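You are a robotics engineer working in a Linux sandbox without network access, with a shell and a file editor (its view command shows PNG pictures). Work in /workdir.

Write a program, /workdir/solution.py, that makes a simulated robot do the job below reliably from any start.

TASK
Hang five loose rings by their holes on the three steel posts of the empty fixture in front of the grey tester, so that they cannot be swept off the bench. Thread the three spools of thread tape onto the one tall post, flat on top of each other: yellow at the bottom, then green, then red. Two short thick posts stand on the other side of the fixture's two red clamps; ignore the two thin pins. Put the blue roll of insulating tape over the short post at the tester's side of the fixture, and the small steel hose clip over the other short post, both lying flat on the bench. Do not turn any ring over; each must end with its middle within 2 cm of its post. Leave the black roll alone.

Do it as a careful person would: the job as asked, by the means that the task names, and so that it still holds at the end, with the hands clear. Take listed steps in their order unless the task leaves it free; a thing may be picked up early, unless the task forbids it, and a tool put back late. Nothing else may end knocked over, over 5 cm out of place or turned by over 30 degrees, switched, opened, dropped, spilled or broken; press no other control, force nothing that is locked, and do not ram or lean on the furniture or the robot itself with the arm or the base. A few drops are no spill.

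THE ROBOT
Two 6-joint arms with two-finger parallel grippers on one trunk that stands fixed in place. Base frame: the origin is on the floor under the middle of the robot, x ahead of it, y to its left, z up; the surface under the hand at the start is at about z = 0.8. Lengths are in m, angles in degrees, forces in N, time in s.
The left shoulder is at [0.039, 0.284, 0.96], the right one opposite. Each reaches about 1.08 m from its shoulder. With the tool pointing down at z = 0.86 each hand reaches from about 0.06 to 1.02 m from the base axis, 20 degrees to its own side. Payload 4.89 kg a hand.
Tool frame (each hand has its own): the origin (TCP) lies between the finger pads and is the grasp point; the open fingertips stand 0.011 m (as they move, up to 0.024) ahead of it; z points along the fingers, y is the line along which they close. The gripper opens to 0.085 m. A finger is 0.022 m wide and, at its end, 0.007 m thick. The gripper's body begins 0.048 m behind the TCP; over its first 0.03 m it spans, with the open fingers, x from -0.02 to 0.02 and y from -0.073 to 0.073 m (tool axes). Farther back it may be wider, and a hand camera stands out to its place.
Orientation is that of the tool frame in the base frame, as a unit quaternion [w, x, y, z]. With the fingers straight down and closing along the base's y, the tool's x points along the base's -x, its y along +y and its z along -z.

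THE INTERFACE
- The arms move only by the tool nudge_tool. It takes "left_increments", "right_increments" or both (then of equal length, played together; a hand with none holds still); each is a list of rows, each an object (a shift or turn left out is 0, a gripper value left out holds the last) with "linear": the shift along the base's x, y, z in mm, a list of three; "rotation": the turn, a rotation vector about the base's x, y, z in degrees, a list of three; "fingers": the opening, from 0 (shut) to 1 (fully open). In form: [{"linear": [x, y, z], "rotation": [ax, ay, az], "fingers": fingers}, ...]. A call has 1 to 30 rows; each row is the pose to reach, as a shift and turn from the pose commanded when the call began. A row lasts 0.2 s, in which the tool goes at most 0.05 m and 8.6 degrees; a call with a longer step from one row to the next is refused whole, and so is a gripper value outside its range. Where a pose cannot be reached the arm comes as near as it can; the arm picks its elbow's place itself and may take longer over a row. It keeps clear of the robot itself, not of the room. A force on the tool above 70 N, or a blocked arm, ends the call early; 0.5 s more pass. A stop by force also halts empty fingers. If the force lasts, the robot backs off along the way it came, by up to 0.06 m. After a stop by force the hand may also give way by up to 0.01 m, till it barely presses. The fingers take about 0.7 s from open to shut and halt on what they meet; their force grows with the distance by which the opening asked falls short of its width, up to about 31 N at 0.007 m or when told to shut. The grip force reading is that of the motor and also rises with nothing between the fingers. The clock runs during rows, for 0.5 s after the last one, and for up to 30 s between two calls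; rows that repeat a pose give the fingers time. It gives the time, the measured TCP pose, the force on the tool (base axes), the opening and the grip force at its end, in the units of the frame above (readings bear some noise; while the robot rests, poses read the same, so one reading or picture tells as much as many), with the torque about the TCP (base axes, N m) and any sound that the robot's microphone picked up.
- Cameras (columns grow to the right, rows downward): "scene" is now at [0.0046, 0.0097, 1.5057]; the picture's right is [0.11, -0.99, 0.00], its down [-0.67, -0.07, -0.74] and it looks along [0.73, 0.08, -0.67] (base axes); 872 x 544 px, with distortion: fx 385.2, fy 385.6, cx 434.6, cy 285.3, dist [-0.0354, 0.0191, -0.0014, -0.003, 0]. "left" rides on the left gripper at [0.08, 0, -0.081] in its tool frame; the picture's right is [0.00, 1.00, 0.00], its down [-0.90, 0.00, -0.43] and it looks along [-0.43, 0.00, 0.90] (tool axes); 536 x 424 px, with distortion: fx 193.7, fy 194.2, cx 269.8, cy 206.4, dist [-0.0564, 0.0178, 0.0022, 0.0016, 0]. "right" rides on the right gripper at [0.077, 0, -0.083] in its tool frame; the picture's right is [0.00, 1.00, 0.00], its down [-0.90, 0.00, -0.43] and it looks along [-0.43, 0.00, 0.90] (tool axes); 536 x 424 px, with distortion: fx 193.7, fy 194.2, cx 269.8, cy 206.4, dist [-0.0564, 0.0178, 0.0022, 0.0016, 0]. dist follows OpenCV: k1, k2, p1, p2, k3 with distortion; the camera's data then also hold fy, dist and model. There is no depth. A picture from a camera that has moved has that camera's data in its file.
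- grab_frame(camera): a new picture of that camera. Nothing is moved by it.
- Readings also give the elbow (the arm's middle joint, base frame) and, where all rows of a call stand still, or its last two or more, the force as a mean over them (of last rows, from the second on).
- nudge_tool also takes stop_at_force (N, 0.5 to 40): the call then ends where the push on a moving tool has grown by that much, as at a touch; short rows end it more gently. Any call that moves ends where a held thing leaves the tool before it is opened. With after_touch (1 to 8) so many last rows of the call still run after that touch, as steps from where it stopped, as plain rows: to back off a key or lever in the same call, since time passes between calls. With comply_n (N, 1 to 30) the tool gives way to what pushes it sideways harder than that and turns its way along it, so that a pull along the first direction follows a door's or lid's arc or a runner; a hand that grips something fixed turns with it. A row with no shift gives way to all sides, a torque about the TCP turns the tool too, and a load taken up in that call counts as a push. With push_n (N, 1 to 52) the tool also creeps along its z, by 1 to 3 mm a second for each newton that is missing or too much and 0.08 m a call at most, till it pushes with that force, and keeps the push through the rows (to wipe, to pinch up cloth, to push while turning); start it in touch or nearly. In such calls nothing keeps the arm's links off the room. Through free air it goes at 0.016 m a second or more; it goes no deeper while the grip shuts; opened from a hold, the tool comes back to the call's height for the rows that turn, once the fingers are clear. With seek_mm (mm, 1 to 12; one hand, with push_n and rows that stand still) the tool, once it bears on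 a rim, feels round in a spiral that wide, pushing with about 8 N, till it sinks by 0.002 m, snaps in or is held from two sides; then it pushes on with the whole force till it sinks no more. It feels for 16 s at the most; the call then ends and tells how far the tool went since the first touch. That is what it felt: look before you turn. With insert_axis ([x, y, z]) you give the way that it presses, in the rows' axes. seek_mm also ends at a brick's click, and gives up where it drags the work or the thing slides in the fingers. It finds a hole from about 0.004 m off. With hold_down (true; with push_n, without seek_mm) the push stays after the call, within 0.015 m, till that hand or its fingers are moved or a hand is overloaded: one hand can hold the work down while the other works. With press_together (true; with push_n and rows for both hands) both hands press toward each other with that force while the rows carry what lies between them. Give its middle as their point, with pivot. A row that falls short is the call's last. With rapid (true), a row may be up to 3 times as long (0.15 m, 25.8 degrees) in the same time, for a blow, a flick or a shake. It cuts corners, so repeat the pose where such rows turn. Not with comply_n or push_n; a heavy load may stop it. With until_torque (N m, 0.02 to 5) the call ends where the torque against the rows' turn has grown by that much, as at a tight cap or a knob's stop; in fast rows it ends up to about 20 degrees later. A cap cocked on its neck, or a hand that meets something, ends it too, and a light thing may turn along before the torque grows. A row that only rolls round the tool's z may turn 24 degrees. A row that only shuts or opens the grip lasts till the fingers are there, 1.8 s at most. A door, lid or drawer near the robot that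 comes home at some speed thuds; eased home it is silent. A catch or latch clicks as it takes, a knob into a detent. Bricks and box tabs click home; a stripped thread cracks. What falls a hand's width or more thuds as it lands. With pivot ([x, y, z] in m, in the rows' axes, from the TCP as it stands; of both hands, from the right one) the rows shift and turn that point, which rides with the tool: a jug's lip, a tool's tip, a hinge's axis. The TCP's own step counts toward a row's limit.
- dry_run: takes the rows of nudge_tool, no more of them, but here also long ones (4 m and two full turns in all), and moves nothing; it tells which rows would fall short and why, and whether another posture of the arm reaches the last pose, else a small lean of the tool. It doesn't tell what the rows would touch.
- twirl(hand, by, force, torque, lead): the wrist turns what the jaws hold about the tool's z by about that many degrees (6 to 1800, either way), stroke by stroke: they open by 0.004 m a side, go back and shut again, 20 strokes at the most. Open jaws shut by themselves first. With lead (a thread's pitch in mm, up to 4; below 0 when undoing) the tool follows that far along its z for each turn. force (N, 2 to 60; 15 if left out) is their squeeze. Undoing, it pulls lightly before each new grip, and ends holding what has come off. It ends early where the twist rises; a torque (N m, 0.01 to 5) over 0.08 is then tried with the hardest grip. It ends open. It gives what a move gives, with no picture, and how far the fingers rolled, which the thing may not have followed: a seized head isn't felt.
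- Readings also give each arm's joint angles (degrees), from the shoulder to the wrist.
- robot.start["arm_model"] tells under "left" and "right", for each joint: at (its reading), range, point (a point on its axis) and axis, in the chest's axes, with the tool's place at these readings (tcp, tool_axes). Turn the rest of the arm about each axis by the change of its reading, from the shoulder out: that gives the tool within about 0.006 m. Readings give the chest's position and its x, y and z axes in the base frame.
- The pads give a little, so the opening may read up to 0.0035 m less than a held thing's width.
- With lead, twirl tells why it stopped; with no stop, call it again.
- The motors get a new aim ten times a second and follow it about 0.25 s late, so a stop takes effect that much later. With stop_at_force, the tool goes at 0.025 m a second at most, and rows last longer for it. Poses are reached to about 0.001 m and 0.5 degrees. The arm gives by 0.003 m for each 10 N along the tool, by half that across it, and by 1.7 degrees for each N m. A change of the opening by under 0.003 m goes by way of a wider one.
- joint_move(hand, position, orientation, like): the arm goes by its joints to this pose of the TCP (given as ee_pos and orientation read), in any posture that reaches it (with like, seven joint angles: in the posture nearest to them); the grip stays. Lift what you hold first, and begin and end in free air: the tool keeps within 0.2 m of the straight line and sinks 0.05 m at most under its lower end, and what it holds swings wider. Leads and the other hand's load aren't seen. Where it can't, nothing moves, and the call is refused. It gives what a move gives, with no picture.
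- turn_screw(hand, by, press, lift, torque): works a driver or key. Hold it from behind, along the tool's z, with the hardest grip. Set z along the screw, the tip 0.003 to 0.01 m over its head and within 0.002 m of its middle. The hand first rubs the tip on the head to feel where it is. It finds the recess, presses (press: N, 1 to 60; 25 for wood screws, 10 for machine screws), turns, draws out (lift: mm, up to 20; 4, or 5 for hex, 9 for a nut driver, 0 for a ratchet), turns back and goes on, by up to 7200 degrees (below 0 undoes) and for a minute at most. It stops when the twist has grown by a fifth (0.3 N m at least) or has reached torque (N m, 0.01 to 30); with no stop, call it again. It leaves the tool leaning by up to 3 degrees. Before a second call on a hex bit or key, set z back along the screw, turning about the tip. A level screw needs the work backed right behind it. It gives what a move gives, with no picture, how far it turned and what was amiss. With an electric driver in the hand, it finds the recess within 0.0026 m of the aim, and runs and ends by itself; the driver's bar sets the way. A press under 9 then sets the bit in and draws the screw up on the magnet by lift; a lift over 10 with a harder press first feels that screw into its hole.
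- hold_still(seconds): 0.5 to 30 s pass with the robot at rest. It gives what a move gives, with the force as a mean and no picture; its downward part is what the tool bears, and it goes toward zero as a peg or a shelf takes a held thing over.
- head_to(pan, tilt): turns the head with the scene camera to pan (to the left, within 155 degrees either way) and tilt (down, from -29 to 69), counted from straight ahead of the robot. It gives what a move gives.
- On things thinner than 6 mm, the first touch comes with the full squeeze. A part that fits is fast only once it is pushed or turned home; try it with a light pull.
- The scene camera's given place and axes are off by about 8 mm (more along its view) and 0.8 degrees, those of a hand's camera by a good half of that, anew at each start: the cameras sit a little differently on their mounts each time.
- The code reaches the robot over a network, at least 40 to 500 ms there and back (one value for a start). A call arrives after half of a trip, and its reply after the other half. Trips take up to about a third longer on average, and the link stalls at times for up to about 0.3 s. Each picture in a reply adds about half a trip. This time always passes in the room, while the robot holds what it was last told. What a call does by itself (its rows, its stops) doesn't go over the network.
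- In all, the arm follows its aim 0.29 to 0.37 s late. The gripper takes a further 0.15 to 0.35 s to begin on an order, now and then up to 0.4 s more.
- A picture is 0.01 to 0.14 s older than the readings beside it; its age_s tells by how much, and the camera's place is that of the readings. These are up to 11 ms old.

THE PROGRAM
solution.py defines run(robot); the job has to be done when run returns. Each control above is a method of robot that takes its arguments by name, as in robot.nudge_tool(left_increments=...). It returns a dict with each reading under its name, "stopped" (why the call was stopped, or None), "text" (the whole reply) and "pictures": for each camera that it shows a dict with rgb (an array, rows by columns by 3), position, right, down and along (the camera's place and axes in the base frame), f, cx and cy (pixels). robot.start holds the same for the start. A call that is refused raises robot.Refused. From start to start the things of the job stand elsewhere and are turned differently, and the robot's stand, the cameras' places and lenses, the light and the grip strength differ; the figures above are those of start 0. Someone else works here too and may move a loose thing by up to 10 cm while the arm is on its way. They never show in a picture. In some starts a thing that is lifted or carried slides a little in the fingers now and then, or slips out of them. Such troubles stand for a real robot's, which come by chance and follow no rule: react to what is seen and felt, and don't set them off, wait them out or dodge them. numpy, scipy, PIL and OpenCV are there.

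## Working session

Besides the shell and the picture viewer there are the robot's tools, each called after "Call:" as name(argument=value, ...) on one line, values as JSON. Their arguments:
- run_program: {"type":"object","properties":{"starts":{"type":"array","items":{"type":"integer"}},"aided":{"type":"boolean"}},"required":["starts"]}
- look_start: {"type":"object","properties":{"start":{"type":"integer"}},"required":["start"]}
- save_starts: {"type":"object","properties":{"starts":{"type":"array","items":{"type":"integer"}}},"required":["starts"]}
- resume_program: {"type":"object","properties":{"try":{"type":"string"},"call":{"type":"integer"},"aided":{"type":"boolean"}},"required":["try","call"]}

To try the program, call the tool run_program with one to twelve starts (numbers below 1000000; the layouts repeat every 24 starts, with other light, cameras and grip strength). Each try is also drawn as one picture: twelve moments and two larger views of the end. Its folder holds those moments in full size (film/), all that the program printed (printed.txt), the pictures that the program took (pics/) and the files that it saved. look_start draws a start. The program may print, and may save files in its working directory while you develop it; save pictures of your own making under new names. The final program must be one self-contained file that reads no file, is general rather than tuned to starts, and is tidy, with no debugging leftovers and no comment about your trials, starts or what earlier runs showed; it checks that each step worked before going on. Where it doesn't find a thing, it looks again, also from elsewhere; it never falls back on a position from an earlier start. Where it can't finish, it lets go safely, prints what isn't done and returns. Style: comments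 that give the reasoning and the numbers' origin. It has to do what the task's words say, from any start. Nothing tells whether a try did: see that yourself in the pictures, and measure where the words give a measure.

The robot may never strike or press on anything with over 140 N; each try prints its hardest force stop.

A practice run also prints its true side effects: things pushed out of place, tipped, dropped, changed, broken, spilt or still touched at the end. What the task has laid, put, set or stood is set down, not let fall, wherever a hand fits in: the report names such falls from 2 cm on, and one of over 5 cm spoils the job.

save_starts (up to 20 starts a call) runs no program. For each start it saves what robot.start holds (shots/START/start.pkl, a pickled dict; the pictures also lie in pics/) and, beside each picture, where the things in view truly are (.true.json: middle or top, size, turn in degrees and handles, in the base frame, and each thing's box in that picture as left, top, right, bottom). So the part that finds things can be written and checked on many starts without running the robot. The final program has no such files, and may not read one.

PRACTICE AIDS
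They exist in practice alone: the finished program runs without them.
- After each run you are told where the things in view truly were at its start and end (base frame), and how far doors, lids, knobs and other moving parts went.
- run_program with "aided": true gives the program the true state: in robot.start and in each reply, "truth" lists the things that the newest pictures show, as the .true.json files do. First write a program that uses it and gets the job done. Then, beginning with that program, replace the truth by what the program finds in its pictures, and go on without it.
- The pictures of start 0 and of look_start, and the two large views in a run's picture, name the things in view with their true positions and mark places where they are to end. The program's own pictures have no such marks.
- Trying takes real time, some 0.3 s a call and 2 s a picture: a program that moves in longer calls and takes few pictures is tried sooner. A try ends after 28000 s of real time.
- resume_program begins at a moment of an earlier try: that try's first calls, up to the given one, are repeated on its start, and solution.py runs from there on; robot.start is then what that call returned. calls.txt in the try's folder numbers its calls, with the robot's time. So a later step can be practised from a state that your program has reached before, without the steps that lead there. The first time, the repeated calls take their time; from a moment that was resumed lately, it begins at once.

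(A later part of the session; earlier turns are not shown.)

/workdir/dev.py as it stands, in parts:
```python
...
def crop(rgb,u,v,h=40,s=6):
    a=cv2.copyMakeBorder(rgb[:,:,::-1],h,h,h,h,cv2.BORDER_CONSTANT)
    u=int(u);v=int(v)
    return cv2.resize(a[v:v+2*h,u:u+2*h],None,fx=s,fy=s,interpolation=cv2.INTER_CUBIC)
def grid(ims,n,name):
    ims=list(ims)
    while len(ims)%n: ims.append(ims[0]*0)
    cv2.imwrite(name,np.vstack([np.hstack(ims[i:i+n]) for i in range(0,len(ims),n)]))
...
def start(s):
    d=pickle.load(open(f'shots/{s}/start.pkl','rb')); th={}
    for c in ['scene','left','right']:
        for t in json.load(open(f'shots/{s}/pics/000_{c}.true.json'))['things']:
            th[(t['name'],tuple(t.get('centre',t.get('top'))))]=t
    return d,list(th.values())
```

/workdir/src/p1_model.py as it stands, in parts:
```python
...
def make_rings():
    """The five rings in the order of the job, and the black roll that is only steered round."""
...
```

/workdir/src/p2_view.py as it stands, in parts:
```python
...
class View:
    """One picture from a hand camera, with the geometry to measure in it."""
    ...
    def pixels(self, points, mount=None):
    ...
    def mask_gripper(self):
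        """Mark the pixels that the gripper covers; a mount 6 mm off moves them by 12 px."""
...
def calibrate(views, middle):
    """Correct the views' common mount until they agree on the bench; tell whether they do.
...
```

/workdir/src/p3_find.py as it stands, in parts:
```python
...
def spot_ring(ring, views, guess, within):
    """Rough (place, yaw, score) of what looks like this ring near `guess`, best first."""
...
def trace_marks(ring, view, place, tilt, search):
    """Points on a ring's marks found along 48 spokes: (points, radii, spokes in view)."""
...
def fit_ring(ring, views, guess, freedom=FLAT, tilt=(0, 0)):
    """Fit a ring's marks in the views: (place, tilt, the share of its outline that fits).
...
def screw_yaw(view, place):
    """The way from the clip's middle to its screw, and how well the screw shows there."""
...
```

View /workdir/start0/pics/000_scene.png

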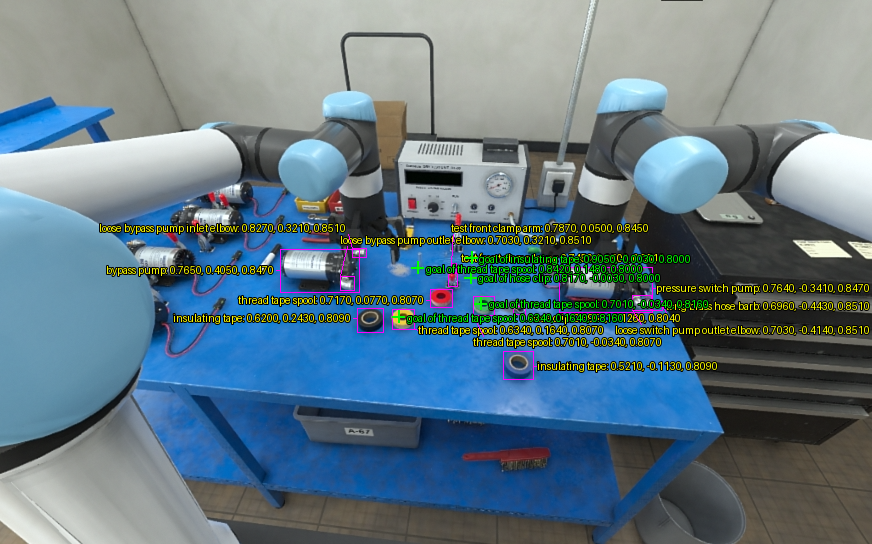

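```bash
cd /workdir; cat runs/006_start0/printed.txt | head -100; ls runs/006_start0 runs/006_start0/film; python3 -c "
import dev
d,th=dev.start(0)
for t in th: print(t)
"
```

```text
right [ 0.5  -0.35  1.08] 2.1 [-0.1 -1.2 -1. ] [-0.1, 0.6, 0.3] 0.085 0.1 None
left [0.42 0.02 1.35] 7.2 [ 1.8 -0.7  0.5] [0.2, -0.9, 0.9] 0.0853 0.0 None
grip 0.7 8.7 [0.4218, 0.0192, 1.3504] [0.5, 0.6, 0.1] 0.0593 0.1 None
grip 0.25 10.3 [0.4218, 0.0192, 1.3504] [0.0, 0.6, 0.1] 0.0214 0.0 None
left [0.42 0.02 1.35] 13.9 [-1.2  0.8 -0.7] [0.4, -0.3, -0.5] 0.0214 0.0 None
left [0.42 0.02 1.35] 17.4 [-0.4 -0.1  0.3] [0.3, 0.0, -0.6] 0.0214 0.0 None
left [0.42 0.02 1.35] 21.0 [-0.5  0.2  0.2] [-0.1, -0.7, 0.1] 0.0214 0.0 None
left [0.5  0.35 1.08] 24.9 [ 1.2  0.8 -1. ] [-0.9, 0.6, 0.1] 0.0214 0.1 None
grip 0 26.3 [0.5012, 0.3507, 1.079] [0.0, -0.5, 0.1] 0.0001 22.1 None
left [0.55 0.03 0.84] 30.1 [-1.9 -1.1 -0.7] [-0.6, 0.1, -0.7] 0.0001 22.3 None
left [0.55 0.03 0.83] 31.1 [0.4 0.1 0.5] [0.5, 0.0, 0.1] 0.0001 22.8 None
left [0.55  0.03  0.815] 35.0 [0.9 0.1 8.9] [-1.0, 0.7, 0.4] 0.0001 22.7 stopped in row 17 (left hand): the force on the tool changed by as much as was asked; the commanded pose now lies on the row's line, as far along as the tool got
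[0.5509, 0.0301, 0.8239] t: 35.0
left_ee_pos: [0.5509, 0.0301, 0.8239]
left_orientation: [0.0, -0.001, 1.0, 0.001]
left_ft_force: [-1.0, 0.7, 0.4]
left_ft_torque: [-0.02, 0.01, -0.02]
left_finger_gap: 0.0001
left_grasp_force: 22.7
left_joint angles: [26.2, 30.9, 0.0, 100.4, 131.2, 90.1, 26.3]
left_elbow: [0.2526, 0.3185, 1.
[0.5511, 0.0301, 0.8239] [-0.26, -0.1, 0.13]
left [0.55 0.03 0.88] 37.8 [-1.2 -0.3  0.4] [0.5, -0.4, -0.3] 0.0001 22.1 None
left [0.48 0.2  0.84] 40.1 [ 0.9 -1.  -1.3] [0.5, 0.1, 0.8] 0.0001 22.2 None
left [0.48 0.2  0.83] 41.1 [-0.2  0.9  0. ] [0.5, -0.3, -0.1] 0.0001 22.6 None
left [0.48  0.2   0.815] 44.7 [0.7 1.  9.1] [-0.5, -0.7, 1.0] 0.0001 22.4 stopped in row 15 (left hand): the force on the tool changed by as much as was asked; the commanded pose now lies on the row's line, as far along as the tool got
[0.4807, 0.201, 0.8241] t: 44.7
left_ee_pos: [0.4807, 0.201, 0.8241]
left_orientation: [0.0, -0.001, 1.0, 0.001]
left_ft_force: [-0.5, -0.7, 1.0]
left_ft_torque: [0.02, 0.0, 0.01]
left_finger_gap: 0.0001
left_grasp_force: 22.4
left_joint angles: [11.1, 14.8, 0.0, 126.2, 141.1, 90.1, 11.3]
left_elbow: [0.1655, 0.3908, 1.369
[0.4807, 0.201, 0.8241] [0.0, -0.11, 0.06]
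left [0.48 0.2  0.88] 47.5 [-2.1 -0.9 -1.3] [0.5, 0.0, 0.5] 0.0001 22.5 None
grip 0.85 49.2 [0.4778, 0.1991, 0.8789] [0.3, -0.3, -0.9] 0.0721 0.1 None
left [0.634 0.164 0.88 ] 52.5 [1.  1.8 0.3] [-0.9, -1.0, -0.1] 0.0721 0.0 None
left [0.634 0.164 0.823] 53.8 [1.3 0.6 0. ] [0.1, -0.1, 0.1] 0.0721 0.1 None
grip 0 56.0 [0.6352, 0.1646, 0.8233] [-0.9, -0.5, 0.0] 0.052 30.7 None
left [0.634 0.164 0.89 ] 57.5 [-0.4 -1.5  1.3] [-0.5, 0.2, -0.3] 0.052 30.5 None
left [0.842 0.148 0.89 ] 60.2 [-0.7 -0.3 -2. ] [0.2, 0.4, 0.6] 0.052 30.2 None
left [0.842 0.148 0.85 ] 63.2 [0.6 0.3 0.2] [-0.5, 1.4, -0.1] 0.052 30.5 None
left [0.842 0.148 0.821] 68.2 [-0.5 -0.9  2.1] [-0.2, -0.3, 1.0] 0.052 30.1 stopped in row 21 (left hand): the force on the tool changed by as much as was asked; the commanded pose now lies on the row's line, as far along as the tool got
grip 0.8 69.5 [0.8415, 0.147, 0.8232] [0.3, -0.1, 0.0] 0.0679 0.1 None
left [0.842 0.148 0.9  ] 71.1 [ 0.8 -0.1 -1.3] [0.3, 0.6, 0.9] 0.0679 0.0 None
left [0.8428 0.1479 0.96  ] 72.6 [ 0.1  0.8 -0.4] [-0.4, 0.0, -0.1] 0.0679 0.1 None
left [0.5  0.35 1.08] 76.3 [-1.1 -0.5  0.5] [-0.6, -0.4, 0.7] 0.0679 0.1 None
grip 0 78.3 [0.5, -0.351, 1.079] [0.7, 0.7, -1.1] 0.0 25.0 None
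right [0.55 0.03 0.84] 82.4 [0.5 0.4 0.3] [-0.2, -0.9, -0.5] 0.0 24.9 None
right [0.55 0.03 0.83] 83.4 [-0.4  0.  -0.2] [-0.5, -0.3, 0.8] 0.0 25.1 None
right [0.55  0.03  0.815] 86.5 [-0.4 -0.5  8.9] [0.1, 0.3, 1.1] 0.0 24.7 stopped in row 13 (right hand): the force on the tool changed by as much as was asked; the commanded pose now lies on the row's line, as far along as the tool got
[0.5496, 0.0295, 0.8239] t: 86.5
left_ee_pos: [0.4991, 0.3493, 1.0804]
left_orientation: [0.0, -0.001, 1.0, 0.003]
left_ft_force: [0.4, 0.1, -0.4]
left_ft_torque: [0.01, 0.03, 0.02]
left_finger_gap: 0.0679
left_grasp_force: 0.1
left_joint angles: [-8.2, -8.5, 0.0, 107.0, 98.5, 90.4, -8.1]
left_elbow: [-0.0029, 0.4031, 1.379
[0.5496, 0.0296, 0.8239] [0.0, 0.1, 0.13]
right [0.55 0.03 0.88] 89.3 [-1.2  0.2  1.2] [0.7, 0.8, 0.4] 0.0 25.0 None
right [ 0.48 -0.2   0.84] 92.0 [-1.3 -1.   0.4] [-0.4, 0.5, 0.3] 0.0 24.7 None
right [ 0.48 -0.2   0.83] 93.0 [ 0.2  0.2 -0.4] [0.6, -0.3, -0.3] 0.0 24.9 None
right [ 0.48  -0.2    0.815] 95.6 [2.6 1.4 9. ] [-0.5, 0.2, 0.7] 0.0 24.9 stopped in row 10 (right hand): the force on the tool changed by as much as was asked; the commanded pose now lies on the row's line, as far along as the tool got
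[0.4826, -0.1986, 0.824] t: 95.6
left_ee_pos: [0.4991, 0.3493, 1.0804]
left_orientation: [0.0, -0.001, 1.0, 0.003]
left_ft_force: [0.2, 0.6, 0.8]
left_ft_torque: [0.01, 0.0, -0.01]
left_finger_gap: 0.0679
left_grasp_force: 0.1
left_joint angles: [-8.2, -8.5, 0.0, 107.0, 98.5, 90.4, -8.1]
left_elbow: [-0.0035, 0.4057, 1.3794
[0.4826, -0.1987, 0.824] [-0.14, 0.18, -0.19]
right [ 0.48 -0.2   0.88] 98.4 [1.1 0.2 1.5] [-0.8, -0.1, 0.3] 0.0 24.7 None
grip 0.45 100.0 [0.4811, -0.1997, 0.8815] [-0.2, 0.4, 0.9] 0.0384 0.0 None
right [ 0.693 -0.128  0.88 ] 102.5 [-0.4 -1.5 -0.9] [1.0, 0.3, 0.4] 0.0384 0.0 None
right [ 0.691  -0.129   0.8265] 103.8 [-1.6  1.7 -1.8] [-0.7, 0.0, -0.1] 0.0384 0.1 None
grip 0 105.2 [0.6894, -0.1273, 0.8249] [0.1, -0.5, 0.2] 0.018 30.9 None
right [ 0.691 -0.129  0.86 ] 106.5 [ 0.9 -1.8  0.5] [-0.5, -0.4, -0.8] 0.018 30.6 None
right [ 0.817 -0.06   0.86 ] 108.9 [0.5 0.  1.1] [0.8, 0.3, 0.1] 0.018 31.1 None
right [ 0.817 -0.004  0.853] 110.2 [-0.4 -0.4  0. ] [-0.4, 0.5, -0.4] 0.018 30.7 None
right [ 0.817  -0.004   0.8255] 112.5 [-0.4  0.3 21.3] [-0.4, -0.8, 0.8] 0.018 31.0 stopped in row 8 (right hand): the force on the tool changed by as much as was asked; the commanded pose now lies on the row's line, as far along as the tool got
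grip 0.35 113.8 [0.8166, -0.0036, 0.8467] [-0.5, -0.2, 0.0] 0.0292 0.0 None
right [ 0.817 -0.004  0.88 ] 115.2 [-0.1 -0.6  0. ] [0.8, -0.8, 0.1] 0.0297 0.0 None
grip 1 117.1 [0.8176, -0.0038, 0.8805] [0.0, 0.3, 0.0] 0.0852 0.2 None
right [ 0.8  -0.05  0.95] 119.3 [ 0.  -0.8 -1.1] [0.2, -0.3, 0.3] 0.0852 0.2 None
right [ 0.521 -0.113  0.9  ] 122.2 [ 1.4  2.8 -1. ] [0.9, -1.1, -0.7] 0.0852 0.1 None
right [ 0.521 -0.113  0.824] 123.7 [-0.9 -1.3  0.7] [-0.3, 0.5, 0.4] 0.0852 0.0 None
grip 0 125.8 [0.5201, -0.1142, 0.8251] [-0.1, 0.2, -0.5] 0.0622 30.7 None
right [ 0.521 -0.113  0.87 ] 127.2 [-0.8 -0.1  0.5] [0.2, 1.0, 0.8] 0.0622 31.1 None
right [ 0.85 -0.1   0.87] 130.7 [-0.3 -0.6 -1.1] [0.3, 0.5, -0.1] 0.0622 30.9 None
right [ 0.904 -0.003  0.855] 132.3 [-0.9  0.4  2. ] [1.1, -0.1, -0.8] 0.0622 30.4 None
right [ 0.904 -0.003  0.823] 137.6 [ 0.4 -0.5  2.5] [1.0, 0.8, 0.3] 0.0622 30.2 stopped in row 23 (right hand): the force on the tool changed by as much as was asked; the commanded pose now lies on the row's line, as far along as the tool got
grip 0.87 139.5 [0.9044, -0.0035, 0.8255] [0.9, 0.2, 0.1] 0.0739 0.0 None
right [ 0.89 -0.02  0.88] 140.8 [0.6 0.2 0.4] [-0.1, 0.2, -0.2] 0.0739 0.0 None
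right [ 0.8  -0.05  0.95] 142.6 [-1.2 -0.6  0.3] [0.0, -0.4, 0.1] 0.0739 0.0 None
runs/006_start0:
calls.txt
film
film.png
log.pkl
pics
printed.txt
solution.py

runs/006_start0/film:
00_0s.png
01_7s.png
02_14s.png
03_25s.png
04_37s.png
05_58s.png
06_70s.png
07_88s.png
08_102s.png
09_115s.png
10_140s.png
11_148s.png
{'name': 'hose clip', 'centre': [0.695, -0.126, 0.804], 'size': [0.026, 0.021, 0.009], 'yaw': 37.0, 'tilt': 0, 'foot_top_z': [0.8, 0.809], 'box': [290, 229, 303, 240]}
{'name': 'blue bench top', 'top': [0.96, 0.07, 0.8], 'size': [1.12, 0.58], 'yaw': -90.0}
{'name': 'insulating tape', 'centre': [0.521, -0.113, 0.809], 'size': [0.062, 0.062, 0.019], 'yaw': 59.0, 'tilt': 0, 'foot_top_z': [0.8, 0.819], 'box': [290, 136, 326, 172]}
{'name': 'thread tape spool', 'centre': [0.634, 0.164, 0.807], 'size': [0.054, 0.054, 0.015], 'yaw': 113.0, 'tilt': 0, 'foot_top_z': [0.8, 0.815], 'box': [418, 196, 450, 223]}
{'name': 'thread tape spool', 'centre': [0.701, -0.034, 0.807], 'size': [0.054, 0.054, 0.015], 'yaw': -154.0, 'tilt': 0, 'foot_top_z': [0.8, 0.815], 'box': [324, 224, 350, 249]}
{'name': 'thread tape spool', 'centre': [0.717, 0.077, 0.807], 'size': [0.054, 0.054, 0.015], 'yaw': 125.0, 'tilt': 0, 'foot_top_z': [0.8, 0.815], 'box': [370, 230, 398, 254]}
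{'name': 'insulating tape', 'centre': [0.62, 0.243, 0.809], 'size': [0.062, 0.062, 0.019], 'yaw': -90.0, 'tilt': 0, 'foot_top_z': [0.8, 0.819], 'box': [453, 188, 495, 219]}
{'name': 'loose bypass pump outlet elbow', 'centre': [0.703, 0.321, 0.851], 'moves': 'turns', 'axis': [1.0, 0.0, 0.0], 'pivot': [0.696, 0.327, 0.851], 'now': 0.0, 'shut_open': [0.0, -90.0], 'box': [497, 239, 524, 258]}
{'name': 'test front clamp lever', 'centre': [0.745, 0.05, 0.851], 'handles': [[0.73, 0.05, 0.874]], 'moves': 'turns', 'axis': [0.0, -1.0, 0.0], 'pivot': [0.771, 0.05, 0.812], 'now': 42.0, 'shut_open': [0.0, 42.0], 'box': [382, 262, 396, 273]}
{'name': 'test front clamp arm', 'centre': [0.787, 0.05, 0.845], 'moves': 'turns', 'axis': [0.0, -1.0, 0.0], 'pivot': [0.784, 0.05, 0.824], 'now': 80.0, 'shut_open': [0.0, 80.0]}
{'name': 'loose bypass pump inlet elbow', 'centre': [0.827, 0.321, 0.851], 'moves': 'turns', 'axis': [1.0, 0.0, 0.0], 'pivot': [0.834, 0.327, 0.851], 'now': 0.0, 'shut_open': [0.0, -90.0], 'box': [469, 285, 493, 300]}
{'name': 'bypass pump', 'centre': [0.765, 0.405, 0.847], 'size': [0.196, 0.104, 0.095], 'yaw': -90.0, 'tilt': 0, 'foot_top_z': [0.8, 0.895], 'box': [480, 238, 551, 295]}
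{'name': 'pressure switch pump', 'centre': [0.764, -0.341, 0.847], 'size': [0.217, 0.106, 0.095], 'yaw': -90.0, 'tilt': 0, 'foot_top_z': [0.8, 0.895], 'box': [144, 240, 250, 293]}
{'name': 'loose switch pump outlet elbow', 'centre': [0.703, -0.414, 0.851], 'moves': 'turns', 'axis': [1.0, 0.0, 0.0], 'pivot': [0.696, -0.408, 0.851], 'now': 0.0, 'shut_open': [0.0, -90.0], 'box': [145, 241, 167, 260]}
{'name': 'long brass hose barb', 'centre': [0.696, -0.443, 0.851], 'size': [0.021, 0.018, 0.037], 'yaw': 90.0, 'tilt': 90, 'foot_top_z': [0.84, 0.861], 'box': [133, 243, 146, 253]}
{'name': 'loose bypass pump connector', 'centre': [0.873, 0.358, 0.807], 'size': [0.015, 0.019, 0.036], 'yaw': -86.0, 'tilt': 90, 'foot_top_z': [0.8, 0.815], 'box': [464, 285, 480, 293]}
```

```bash
cd /workdir; cat > t1.py <<'E'
import pickle,cv2,numpy as np
from dev import grid
L=pickle.load(open('runs/006_start0/log.pkl','rb'))
ims=[list(r['pictures'].values())[0]['rgb'][:,:,::-1] for r in L]
grid([ims[i] for i in (5,6,7,9,10,13,14,15,16,18,19,20)],3,'v/a.png')
E
python3 t1.py
```

```text
(no output)
```

View /workdir/v/a.png

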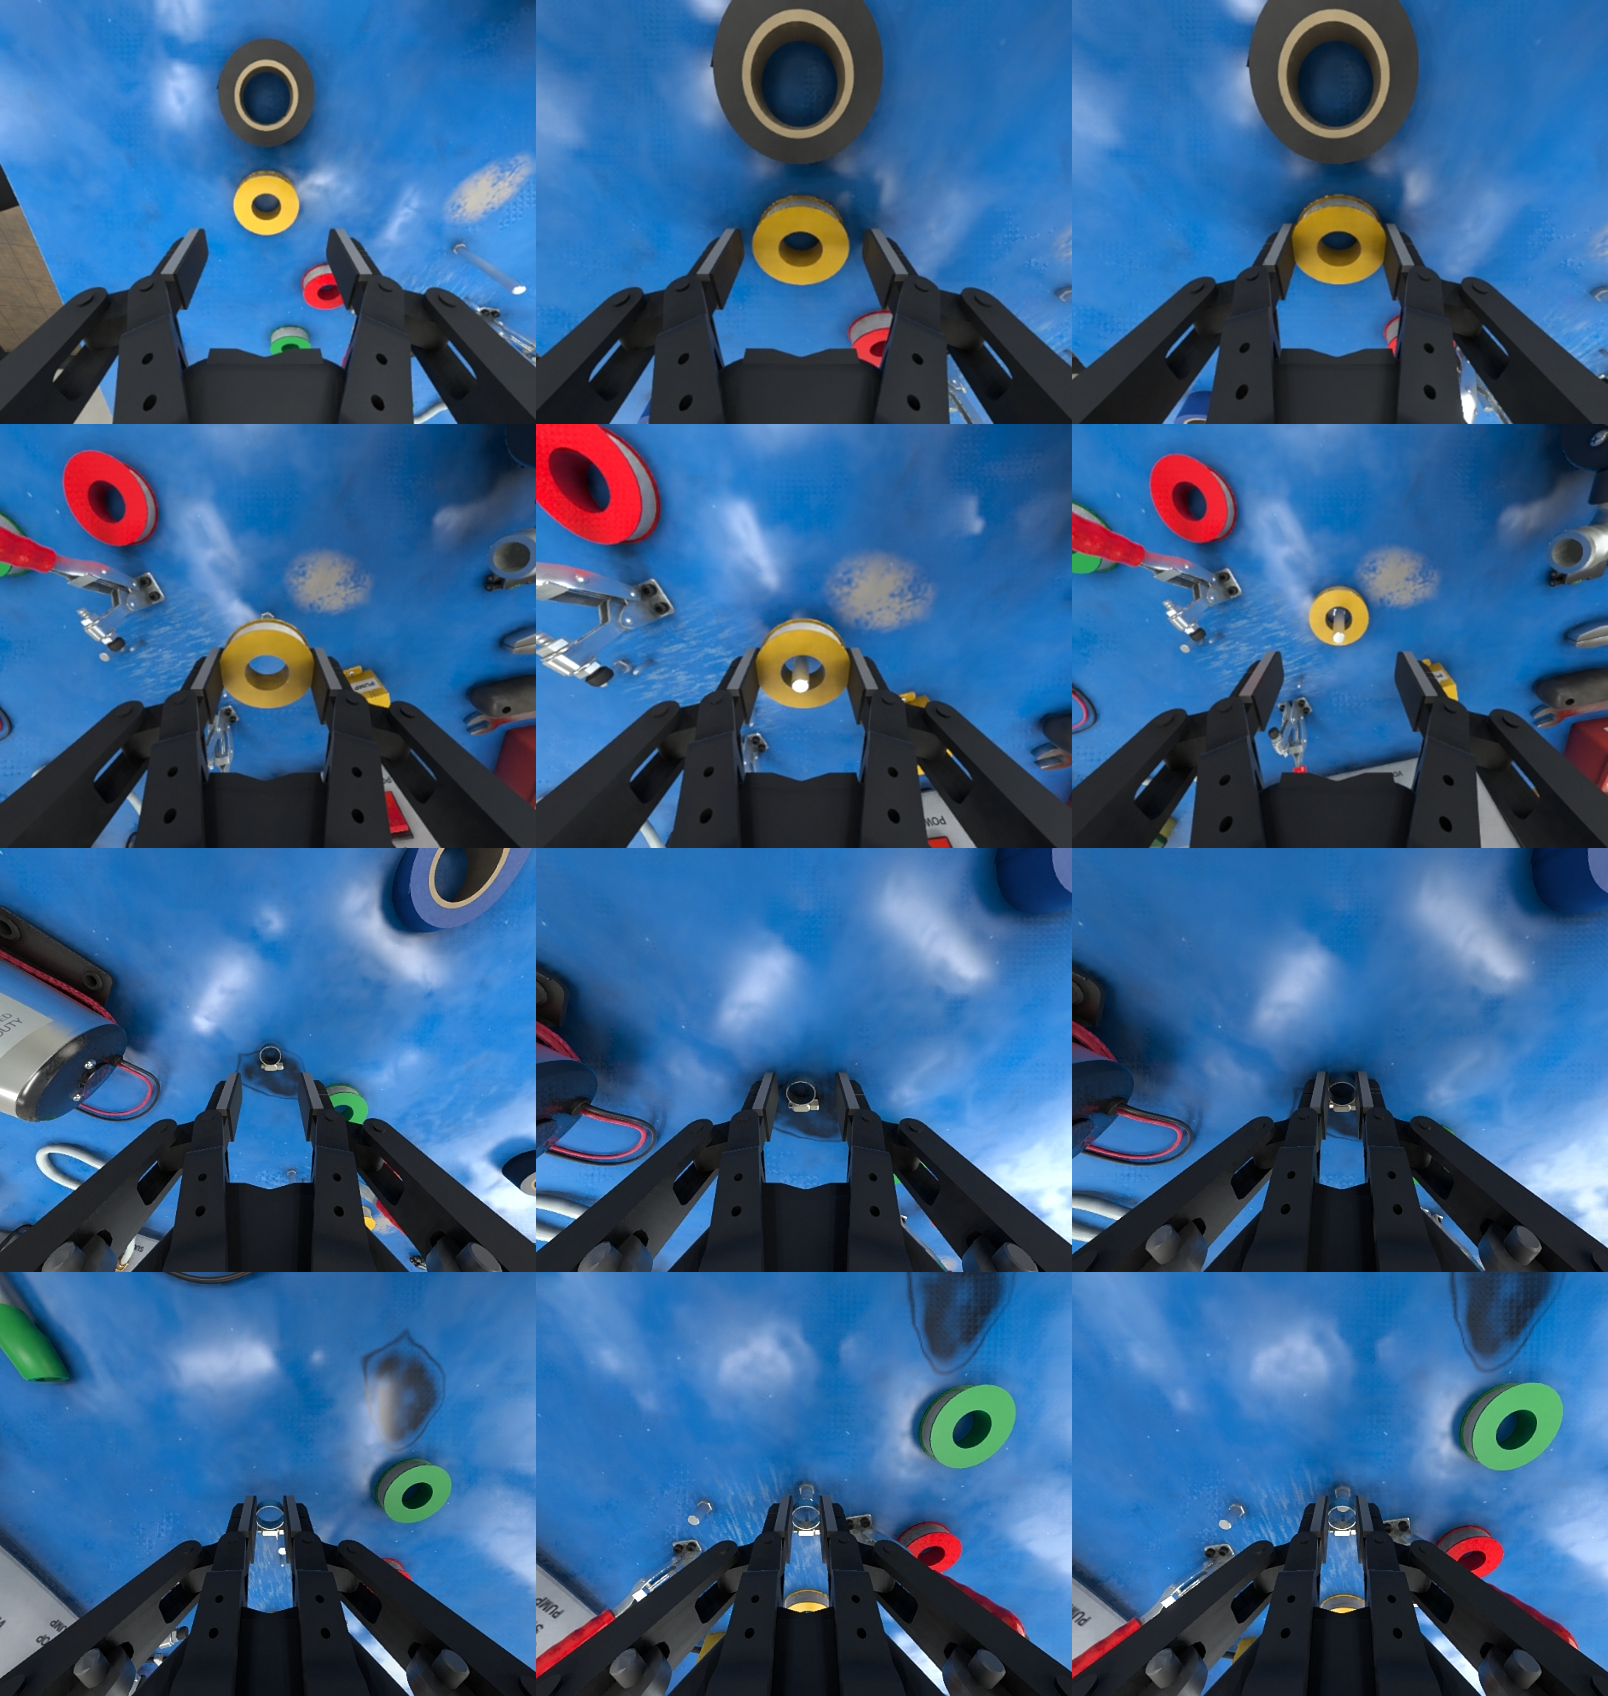

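```bash
cd /workdir; cat > t2.py <<'E'
import time,pickle,sys
exec(''.join(open(f'src/{n}.py').read() for n in ('p1_model','p2_view','p3_find')))
np.set_printoptions(suppress=True,precision=4,linewidth=200)
from dev import grid as montage, crop
def quat(q): return Rotation.from_quat(q[1:]+q[:1]).as_matrix()
L=pickle.load(open('runs/006_start0/log.pkl','rb'))
mounts={h:np.zeros(6) for h in ('left','right')}; V={}
for i,r in enumerate(L):
    h=list(r['pictures'])[0]
    if h=='scene': continue
    V[i]=View(r['pictures'][h],mounts[h],np.array(r[h+'_ee_pos']),quat(r[h+'_orientation']),r[h+'_finger_gap'])
print(len(L))
print(calibrate([V[i] for i in (14,17,18,22,23,24,32)],np.array([0.72,-0.08,0.8])),mounts)
for v in V.values(): v.mask_gripper()
pickle.dump(mounts,open('v/m6.pkl','wb'))
clip=make_rings()[4]
ims=[]
for i in range(14,24):
    v=V[i]
    g=np.array([0.692,-0.128,0.809]) if i<17 else v.tcp+[0,0,-0.016]
    t=time.time()
    c=spot_ring(clip,[v],g,0.02)
    print(i,v.tcp,[(p,y,round(float(s),2)) for p,y,s in c[:2]])
    if c: g=c[0][0]
    p,tl,sh=fit_ring(clip,[v],g); print('   flat',p,sh,screw_yaw(v,p),'tool',(p-v.tcp)@v.axes*1000)
    p2,tl2,sh=fit_ring(clip,[v],g,LOOSE); print('   loose',p2,np.degrees(tl2),sh,time.time()-t)
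    u=v.pixels(p); im=crop(v.picture['rgb'],*u,h=30,s=7)
    o=(u.astype(int)-30)
    for q in v.pixels(trace_marks(clip,v,p,(0,0),0.002)[0]): cv2.circle(im,tuple(((q-o+.5)*7).astype(int)),1,(0,0,255),-1)
    ims.append(im)
montage(ims,4,'v/a.png')
E
python3 t2.py
```

```text
33
True {'left': array([0., 0., 0., 0., 0., 0.]), 'right': array([ 0.0004,  0.0049, -0.0021,  0.0058, -0.0047,  0.0068])}
14 [ 0.6926 -0.1295  0.8791] [(array([ 0.6941, -0.1287,  0.809 ]), np.float64(45.0), 0.63)]
   flat [ 0.6947 -0.1282  0.809 ] 1.0 (np.float64(38.0), np.float32(0.7166052)) tool [-2.8294 -0.0944 70.087 ]
   loose [ 0.6954 -0.1277  0.8073] [ 2.5832 -2.7844] 1.0 0.6818981170654297
15 [ 0.6894 -0.1273  0.8247] [(array([ 0.6941, -0.1287,  0.809 ]), np.float64(45.0), 0.6), (array([ 0.6773, -0.1238,  0.809 ]), np.float64(105.0), 0.43)]
   flat [ 0.6945 -0.1281  0.809 ] 0.9791666666666666 (np.float64(42.0), np.float32(0.7292078)) tool [-3.4754 -3.7349 15.7313]
   loose [ 0.6947 -0.128   0.8087] [ 0.4456 -1.0036] 1.0 0.6741952896118164
16 [ 0.6894 -0.1273  0.8249] []
   flat [ 0.6928 -0.1254  0.809 ] 0.9583333333333334 (np.float64(38.0), np.float32(0.55932605)) tool [-3.766  -0.5135 15.9319]
   loose [ 0.6938 -0.1246  0.8073] [ 0.8051 -1.111 ] 0.9583333333333334 0.8133957386016846
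17 [ 0.6919 -0.1308  0.8605] [(array([ 0.6835, -0.1371,  0.8445]), np.float64(-45.0), 0.42)]
   flat [ 0.6835 -0.1371  0.8445] 0.0 (np.float64(-180.0), np.float32(0.0)) tool [10.4494  0.044  16.033 ]
   loose [ 0.6835 -0.1371  0.8445] [0. 0.] 0.0 0.35486745834350586
18 [ 0.8175 -0.06    0.8611] []
   flat [ 0.8189 -0.057   0.8451] 1.0 (np.float64(78.0), np.float32(0.5921274)) tool [-3.1604 -0.964  16.0055]
   loose [ 0.8192 -0.0544  0.8415] [1.9834 1.1519] 1.0 0.7468218803405762
19 [ 0.8166 -0.0044  0.853 ] []
   flat [ 0.818  -0.0017  0.837 ] 1.0 (np.float64(86.0), np.float32(0.57668775)) tool [-2.8387 -1.0046 16.0047]
   loose [0.8183 0.0011 0.8332] [1.8258 0.6856] 1.0 0.7478687763214111
20 [ 0.8166 -0.0037  0.8468] []
   flat [ 0.8179 -0.0004  0.8308] 0.9583333333333334 (np.float64(80.0), np.float32(0.57163745)) tool [-3.4719 -0.8102 16.007 ]
   loose [0.8182 0.0017 0.828 ] [0.9047 1.1041] 1.0 0.7966291904449463
21 [ 0.8166 -0.0036  0.8467] [(array([ 0.8082, -0.0008,  0.8307]), np.float64(15.0), 0.45), (array([ 0.8243, -0.0176,  0.8307]), np.float64(120.0), 0.42)]
   flat [0.8077 0.0005 0.8307] 0.1724137931034483 (np.float64(-42.0), np.float32(0.5846182)) tool [-2.6482  9.446  15.989 ]
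   loose [ 0.81   -0.0001  0.8358] [11.0342 46.833 ] 0.3 0.8547985553741455
22 [ 0.8169 -0.0046  0.88  ] [(array([ 0.805 , -0.0193,  0.864 ]), np.float64(30.0), 0.44), (array([0.8302, 0.0087, 0.864 ]), np.float64(135.0), 0.44)]
   flat [ 0.8045 -0.0172  0.864 ] 0.16666666666666666 (np.float64(-16.0), np.float32(0.62907016)) tool [14.5654 10.0168 15.9933]
   loose [ 0.8065 -0.0194  0.8679] [27.969  45.1095] 0.0 0.8935122489929199
23 [ 0.8176 -0.0038  0.8805] [(array([ 0.8022, -0.0164,  0.8645]), np.float64(-15.0), 0.46), (array([0.8295, 0.0081, 0.8645]), np.float64(120.0), 0.42)]
   flat [ 0.8045 -0.0115  0.8645] 0.20833333333333334 (np.float64(-32.0), np.float32(0.66306424)) tool [ 9.8988 11.6187 15.9698]
   loose [ 0.8031 -0.022   0.8788] [-22.6616   1.5445] 0.22916666666666666 1.0863776206970215
```

View /workdir/v/a.png

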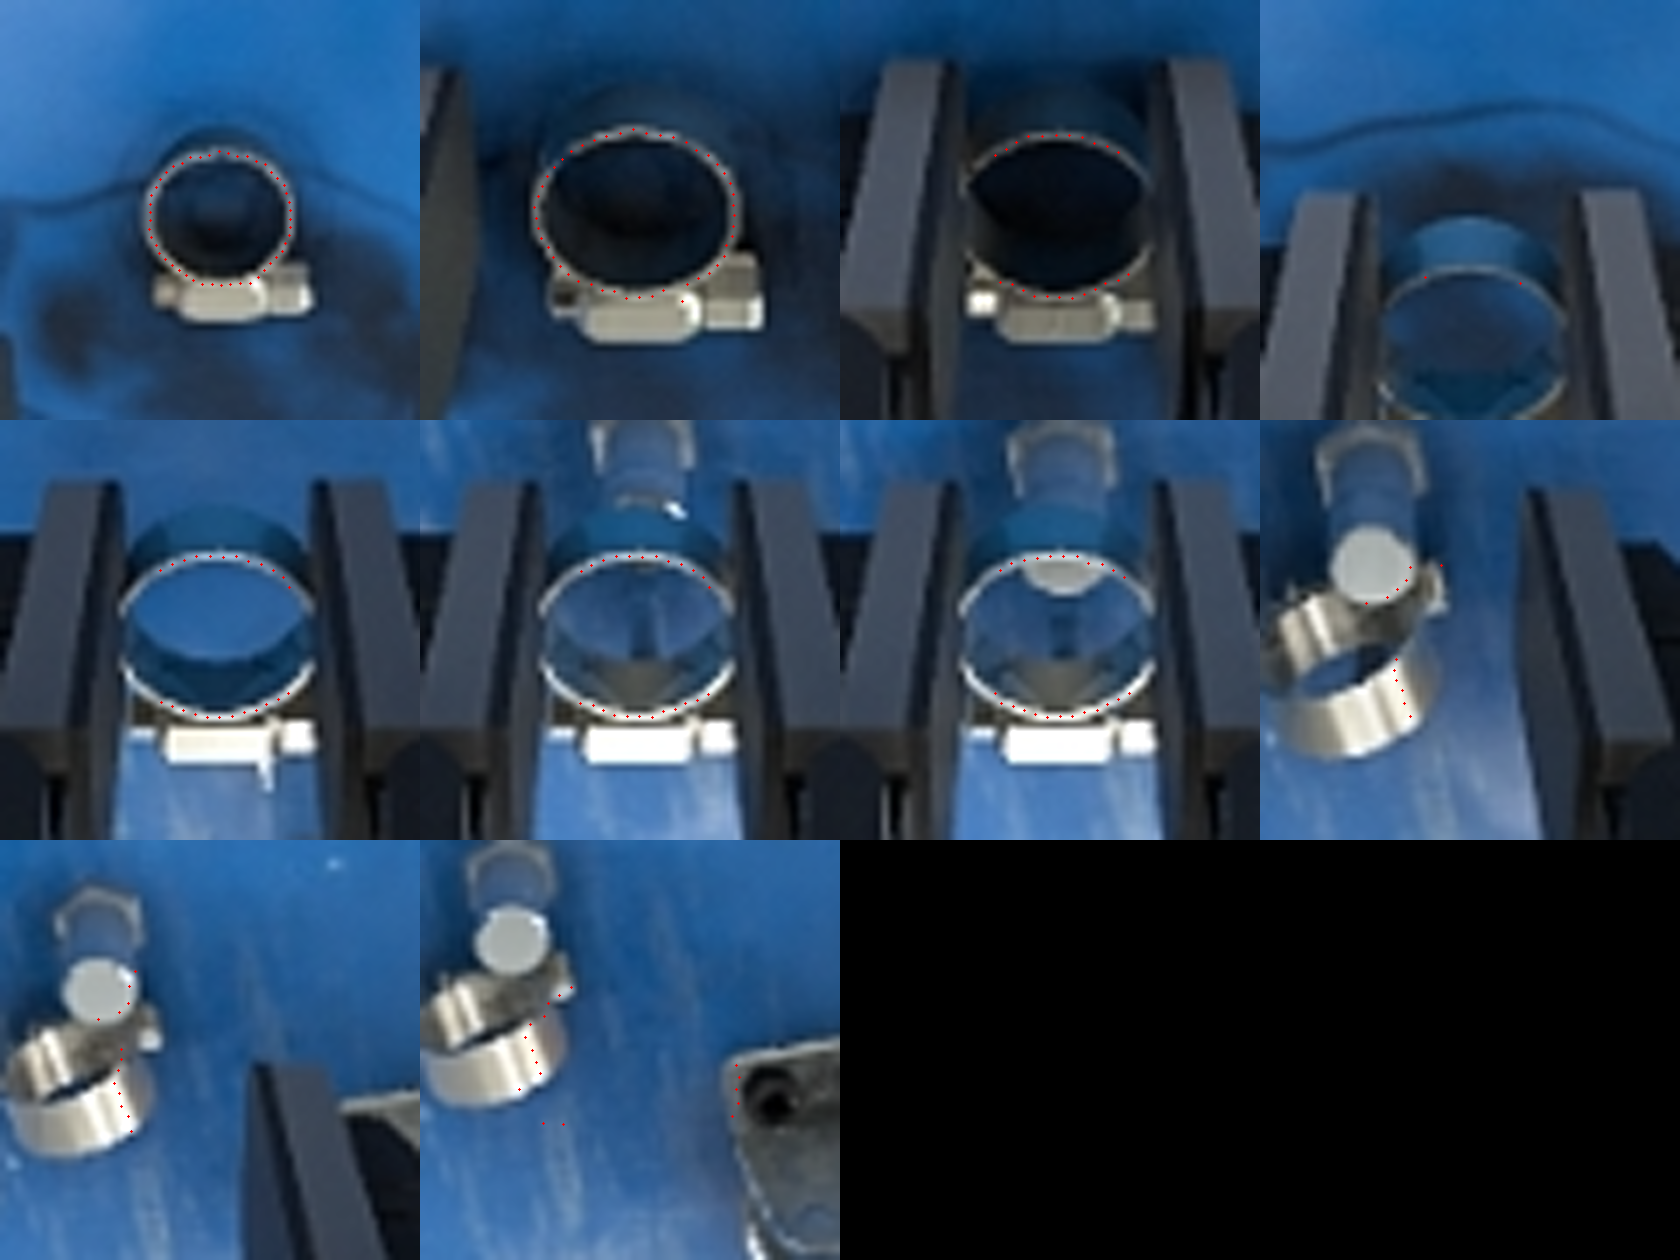

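```bash
cd /workdir; cat > t3.py <<'E'
import time,pickle,sys
exec(''.join(open(f'src/{n}.py').read() for n in ('p1_model','p2_view','p3_find')))
np.set_printoptions(suppress=True,precision=3,linewidth=200)
import dev
def quat(q): return Rotation.from_quat(q[1:]+q[:1]).as_matrix()
L=pickle.load(open(f'runs/005_start23/log.pkl','rb'))
for r in L[1:]:
    h=list(r['pictures'])[0]; A=quat(r[h+'_orientation'])
    print(h,r[h+'_ee_pos'],round(np.degrees(np.arctan2(-A[0,1],A[1,1]))),round(np.degrees(np.arccos(-A[2,2]))))
names={}
for s in range(24):
    d,th=dev.start(s)
    for t in th: names[t['name']]=names.get(t['name'],0)+1
    b=[t for t in th if t['name']=='blue bench top'][0]['top']
    print(s,np.array(b[:2])+(-.1,-.02),d['left_ee_pos'],d['right_ee_pos'],d['left_orientation'],[(t['name'][:4],t['centre'][:2]) +((t['yaw'],) if t['name']=='hose clip' else ()) for t in th if t['name'] in('hose clip','insulating tape','thread tape spool')].__repr__().replace(' ','').replace("'",''))
print(names)
E
python3 t3.py
```

```text
left [0.5002, 0.3006, 1.0793] 0 0
left [0.5484, 0.0184, 1.0799] 0 0
left [0.7812, 0.0516, 1.0804] 0 0
left [0.7797, 0.2999, 1.0801] 0 0
left [0.7904, 0.0998, 0.9703] 0 0
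left [0.7501, 0.1, 0.9492] 0 25
left [0.7832, 0.1076, 0.9402] -50 15
left [0.7899, 0.1006, 0.9405] -90 15
left [0.7902, 0.1001, 0.95] -130 0
left [0.7993, 0.0817, 0.9499] -60 10
left [0.7906, 0.1008, 0.9495] 45 0
right [0.4997, -0.2998, 1.08] 0 0
right [0.55, -0.019, 1.0798] 0 0
right [0.7796, -0.0519, 1.0798] 0 0
right [0.7804, -0.2992, 1.0804] 0 0
right [0.7908, 0.0189, 0.9699] 0 0
right [0.7496, 0.0207, 0.9505] 0 25
right [0.7835, 0.012, 0.9395] 50 15
right [0.79, 0.02, 0.9405] 90 15
right [0.7898, 0.0205, 0.9497] 130 0
right [0.7969, 0.0327, 0.9489] 76 8
right [0.7897, 0.0195, 0.9504] -45 0
0 [0.86 0.05] [0.5836, 0.2043, 1.0404] [0.5303, -0.1818, 1.0807] [0.0, 0.0, 1.0, 0.0] [(hose,[0.695,-0.126],37.0),(insu,[0.521,-0.113]),(thre,[0.634,0.164]),(thre,[0.701,-0.034]),(thre,[0.717,0.077]),(insu,[0.62,0.243])]
1 [0.86 0.05] [0.557, 0.2276, 1.0893] [0.5177, -0.2146, 1.0972] [0.0, 0.0, 1.0, 0.0] [(hose,[0.666,-0.147],-56.0),(insu,[0.552,-0.273]),(thre,[0.554,0.025]),(thre,[0.498,-0.106]),(thre,[0.681,-0.025]),(insu,[0.62,0.15])]
2 [0.81 0.1 ] [0.5821, 0.2689, 1.0652] [0.6017, -0.2532, 1.0637] [0.0, 0.0, 1.0, 0.0] [(hose,[0.635,-0.148],-36.0),(insu,[0.549,-0.114]),(thre,[0.508,0.097]),(thre,[0.442,-0.065]),(thre,[0.645,-0.003]),(insu,[0.57,0.184])]
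3 [0.81 0.05] [0.575, 0.2892, 1.0256] [0.5363, -0.1631, 1.0074] [0.0, 0.0, 1.0, 0.0] [(hose,[0.68,-0.053],-110.0),(insu,[0.526,-0.116]),(thre,[0.434,0.195]),(thre,[0.543,0.074]),(thre,[0.63,0.106]),(insu,[0.57,0.314])]
4 [0.76 0.1 ] [0.5965, 0.3883, 1.0655] [0.5499, -0.1088, 1.0311] [0.0, 0.0, 1.0, 0.0] [(hose,[0.615,0.021],-102.0),(insu,[0.437,0.005]),(thre,[0.512,0.18]),(thre,[0.544,0.05]),(thre,[0.634,0.1]),(insu,[0.564,0.26])]
5 [0.86 0.05] [0.6393, 0.3127, 1.0206] [0.565, -0.1812, 1.018] [0.0, 0.0, 1.0, 0.0] [(hose,[0.716,-0.05],-25.0),(insu,[0.641,-0.018]),(thre,[0.575,0.198]),(thre,[0.528,0.08]),(thre,[0.7,0.127]),(insu,[0.62,0.351])]
6 [0.76 0.  ] [0.5457, 0.1285, 1.0528] [0.6662, -0.3161, 1.0965] [0.0, 0.0, 1.0, 0.0] [(hose,[0.471,-0.122],-90.0),(insu,[0.439,-0.198]),(thre,[0.35,0.06]),(thre,[0.37,-0.073]),(thre,[0.46,0.0]),(insu,[0.39,0.16])]
7 [0.81 0.05] [0.598, 0.2076, 1.1005] [0.6148, -0.31, 1.0065] [0.0, 0.0, 1.0, 0.0] [(hose,[0.514,-0.072],-90.0),(insu,[0.414,-0.153]),(thre,[0.412,0.081]),(thre,[0.43,-0.009]),(thre,[0.613,0.027])]
8 [0.76 0.05] [0.4994, 0.2545, 1.0723] [0.6502, -0.2562, 1.0159] [0.0, 0.0, 1.0, 0.0] [(hose,[0.619,0.007],-5.0),(insu,[0.506,-0.077]),(thre,[0.514,0.225]),(thre,[0.428,0.109]),(thre,[0.607,0.175]),(insu,[0.52,0.307])]
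9 [0.81 0.05] [0.603, 0.2499, 1.0758] [0.5169, -0.2938, 1.0913] [0.0, 0.0, 1.0, 0.0] [(hose,[0.62,-0.081],37.0),(insu,[0.589,-0.268]),(thre,[0.427,0.003]),(thre,[0.508,-0.071]),(thre,[0.64,-0.018]),(insu,[0.57,0.142])]
10 [0.86 0.  ] [0.544, 0.1349, 1.0576] [0.672, -0.3128, 1.0851] [0.0, 0.0, 1.0, 0.0] [(hose,[0.563,-0.122],-90.0),(insu,[0.502,-0.269]),(thre,[0.478,0.031]),(thre,[0.442,-0.056]),(thre,[0.552,0.0]),(insu,[0.482,0.16])]
11 [0.81 0.05] [0.6122, 0.2809, 1.0523] [0.5164, -0.2176, 1.0814] [0.0, 0.0, 1.0, 0.0] [(hose,[0.719,-0.044],-49.0),(insu,[0.532,-0.117]),(thre,[0.503,0.072]),(thre,[0.616,-0.085]),(thre,[0.673,0.023]),(insu,[0.57,0.16])]
12 [0.76 0.1 ] [0.6794, 0.4261, 1.0226] [0.5425, -0.1407, 1.0826] [0.0, 0.0, 1.0, 0.0] [(hose,[0.572,0.03],157.0),(insu,[0.469,-0.119]),(thre,[0.394,0.161]),(thre,[0.422,0.03]),(thre,[0.561,0.13])]
13 [0.76 0.1 ] [0.6261, 0.4273, 1.04] [0.5497, -0.1091, 1.0707] [0.0, 0.0, 1.0, 0.0] [(hose,[0.65,0.056],92.0),(insu,[0.547,-0.004]),(thre,[0.421,0.286]),(thre,[0.429,0.167]),(thre,[0.569,0.268]),(insu,[0.52,0.383])]
14 [0.81 0.  ] [0.6755, 0.2136, 1.0377] [0.5546, -0.2155, 1.0448] [0.0, 0.0, 1.0, 0.0] [(hose,[0.672,-0.071],28.0),(insu,[0.577,-0.199]),(thre,[0.449,0.041]),(thre,[0.466,-0.102]),(thre,[0.637,0.003]),(insu,[0.57,0.19])]
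15 [0.76 0.05] [0.5261, 0.2877, 1.0238] [0.5389, -0.1537, 1.0524] [0.0, 0.0, 1.0, 0.0] [(hose,[0.586,0.025],140.0),(insu,[0.494,-0.087]),(thre,[0.437,0.217]),(thre,[0.394,0.112]),(thre,[0.58,0.165]),(insu,[0.52,0.347])]
16 [0.81 0.1 ] [0.6495, 0.2379, 1.0928] [0.5388, -0.1542, 1.0566] [0.0, 0.0, 1.0, 0.0] [(hose,[0.791,-0.114],-93.0),(insu,[0.587,-0.14]),(thre,[0.519,0.093]),(thre,[0.499,-0.034]),(thre,[0.694,0.036]),(insu,[0.57,0.206])]
17 [0.86 0.05] [0.6073, 0.2952, 1.0236] [0.5844, -0.2664, 1.0484] [0.0, 0.0, 1.0, 0.0] [(hose,[0.762,-0.062],-22.0),(insu,[0.641,-0.182]),(thre,[0.494,0.095]),(thre,[0.614,-0.076]),(thre,[0.69,-0.007]),(insu,[0.62,0.153])]
18 [0.81 0.  ] [0.575, 0.1714, 1.0487] [0.5134, -0.2252, 1.0332] [0.0, 0.0, 1.0, 0.0] [(hose,[0.617,-0.128],-8.0),(insu,[0.545,-0.139]),(thre,[0.507,0.143]),(thre,[0.496,-0.021]),(thre,[0.624,0.046]),(insu,[0.57,0.268])]
19 [0.81 0.  ] [0.6154, 0.1891, 1.0572] [0.5222, -0.2038, 1.0058] [0.0, 0.0, 1.0, 0.0] [(hose,[0.611,-0.008],-49.0),(insu,[0.516,-0.163]),(thre,[0.381,0.104]),(thre,[0.38,-0.042]),(thre,[0.545,0.0]),(insu,[0.475,0.16])]
20 [0.76 0.  ] [0.6411, 0.1774, 1.041] [0.6324, -0.2938, 1.0416] [0.0, 0.0, 1.0, 0.0] [(hose,[0.602,-0.16],-71.0),(insu,[0.413,-0.238]),(thre,[0.423,0.032]),(thre,[0.347,-0.112]),(thre,[0.498,0.0])]
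21 [0.76 0.05] [0.6118, 0.2563, 1.0321] [0.6779, -0.3705, 1.0779] [0.0, 0.0, 1.0, 0.0] [(hose,[0.617,-0.178],-79.0),(insu,[0.452,-0.235]),(thre,[0.403,0.07]),(thre,[0.463,-0.082]),(thre,[0.587,-0.045]),(insu,[0.52,0.143])]
22 [0.81 0.05] [0.5384, 0.1565, 1.0371] [0.5749, -0.3434, 1.0937] [0.0, 0.0, 1.0, 0.0] [(hose,[0.637,-0.17],-122.0),(insu,[0.499,-0.193]),(thre,[0.437,0.036]),(thre,[0.433,-0.068]),(thre,[0.628,0.0]),(insu,[0.57,0.136])]
23 [0.81 0.05] [0.5258, 0.1947, 1.0784] [0.6235, -0.277, 1.0697] [0.0, 0.0, 1.0, 0.0] [(hose,[0.692,-0.202],-91.0),(insu,[0.568,-0.288]),(thre,[0.509,-0.017]),(thre,[0.454,-0.149]),(thre,[0.64,-0.048]),(insu,[0.57,0.112])]
{'hose clip': 24, 'blue bench top': 24, 'insulating tape': 45, 'thread tape spool': 72, 'loose bypass pump outlet elbow': 24, 'test front clamp lever': 22, 'test front clamp arm': 15, 'loose bypass pump inlet elbow': 20, 'bypass pump': 17, 'pressure switch pump': 24, 'loose switch pump outlet elbow': 21, 'long brass hose barb': 22, 'loose bypass pump connector': 10, 'red pump lead': 17, 'loose switch pump inlet elbow': 10, 'black pump lead': 11, 'loose switch pump connector': 2, 'pliers': 2, 'marker pen': 1, 'nut driver': 1}
```

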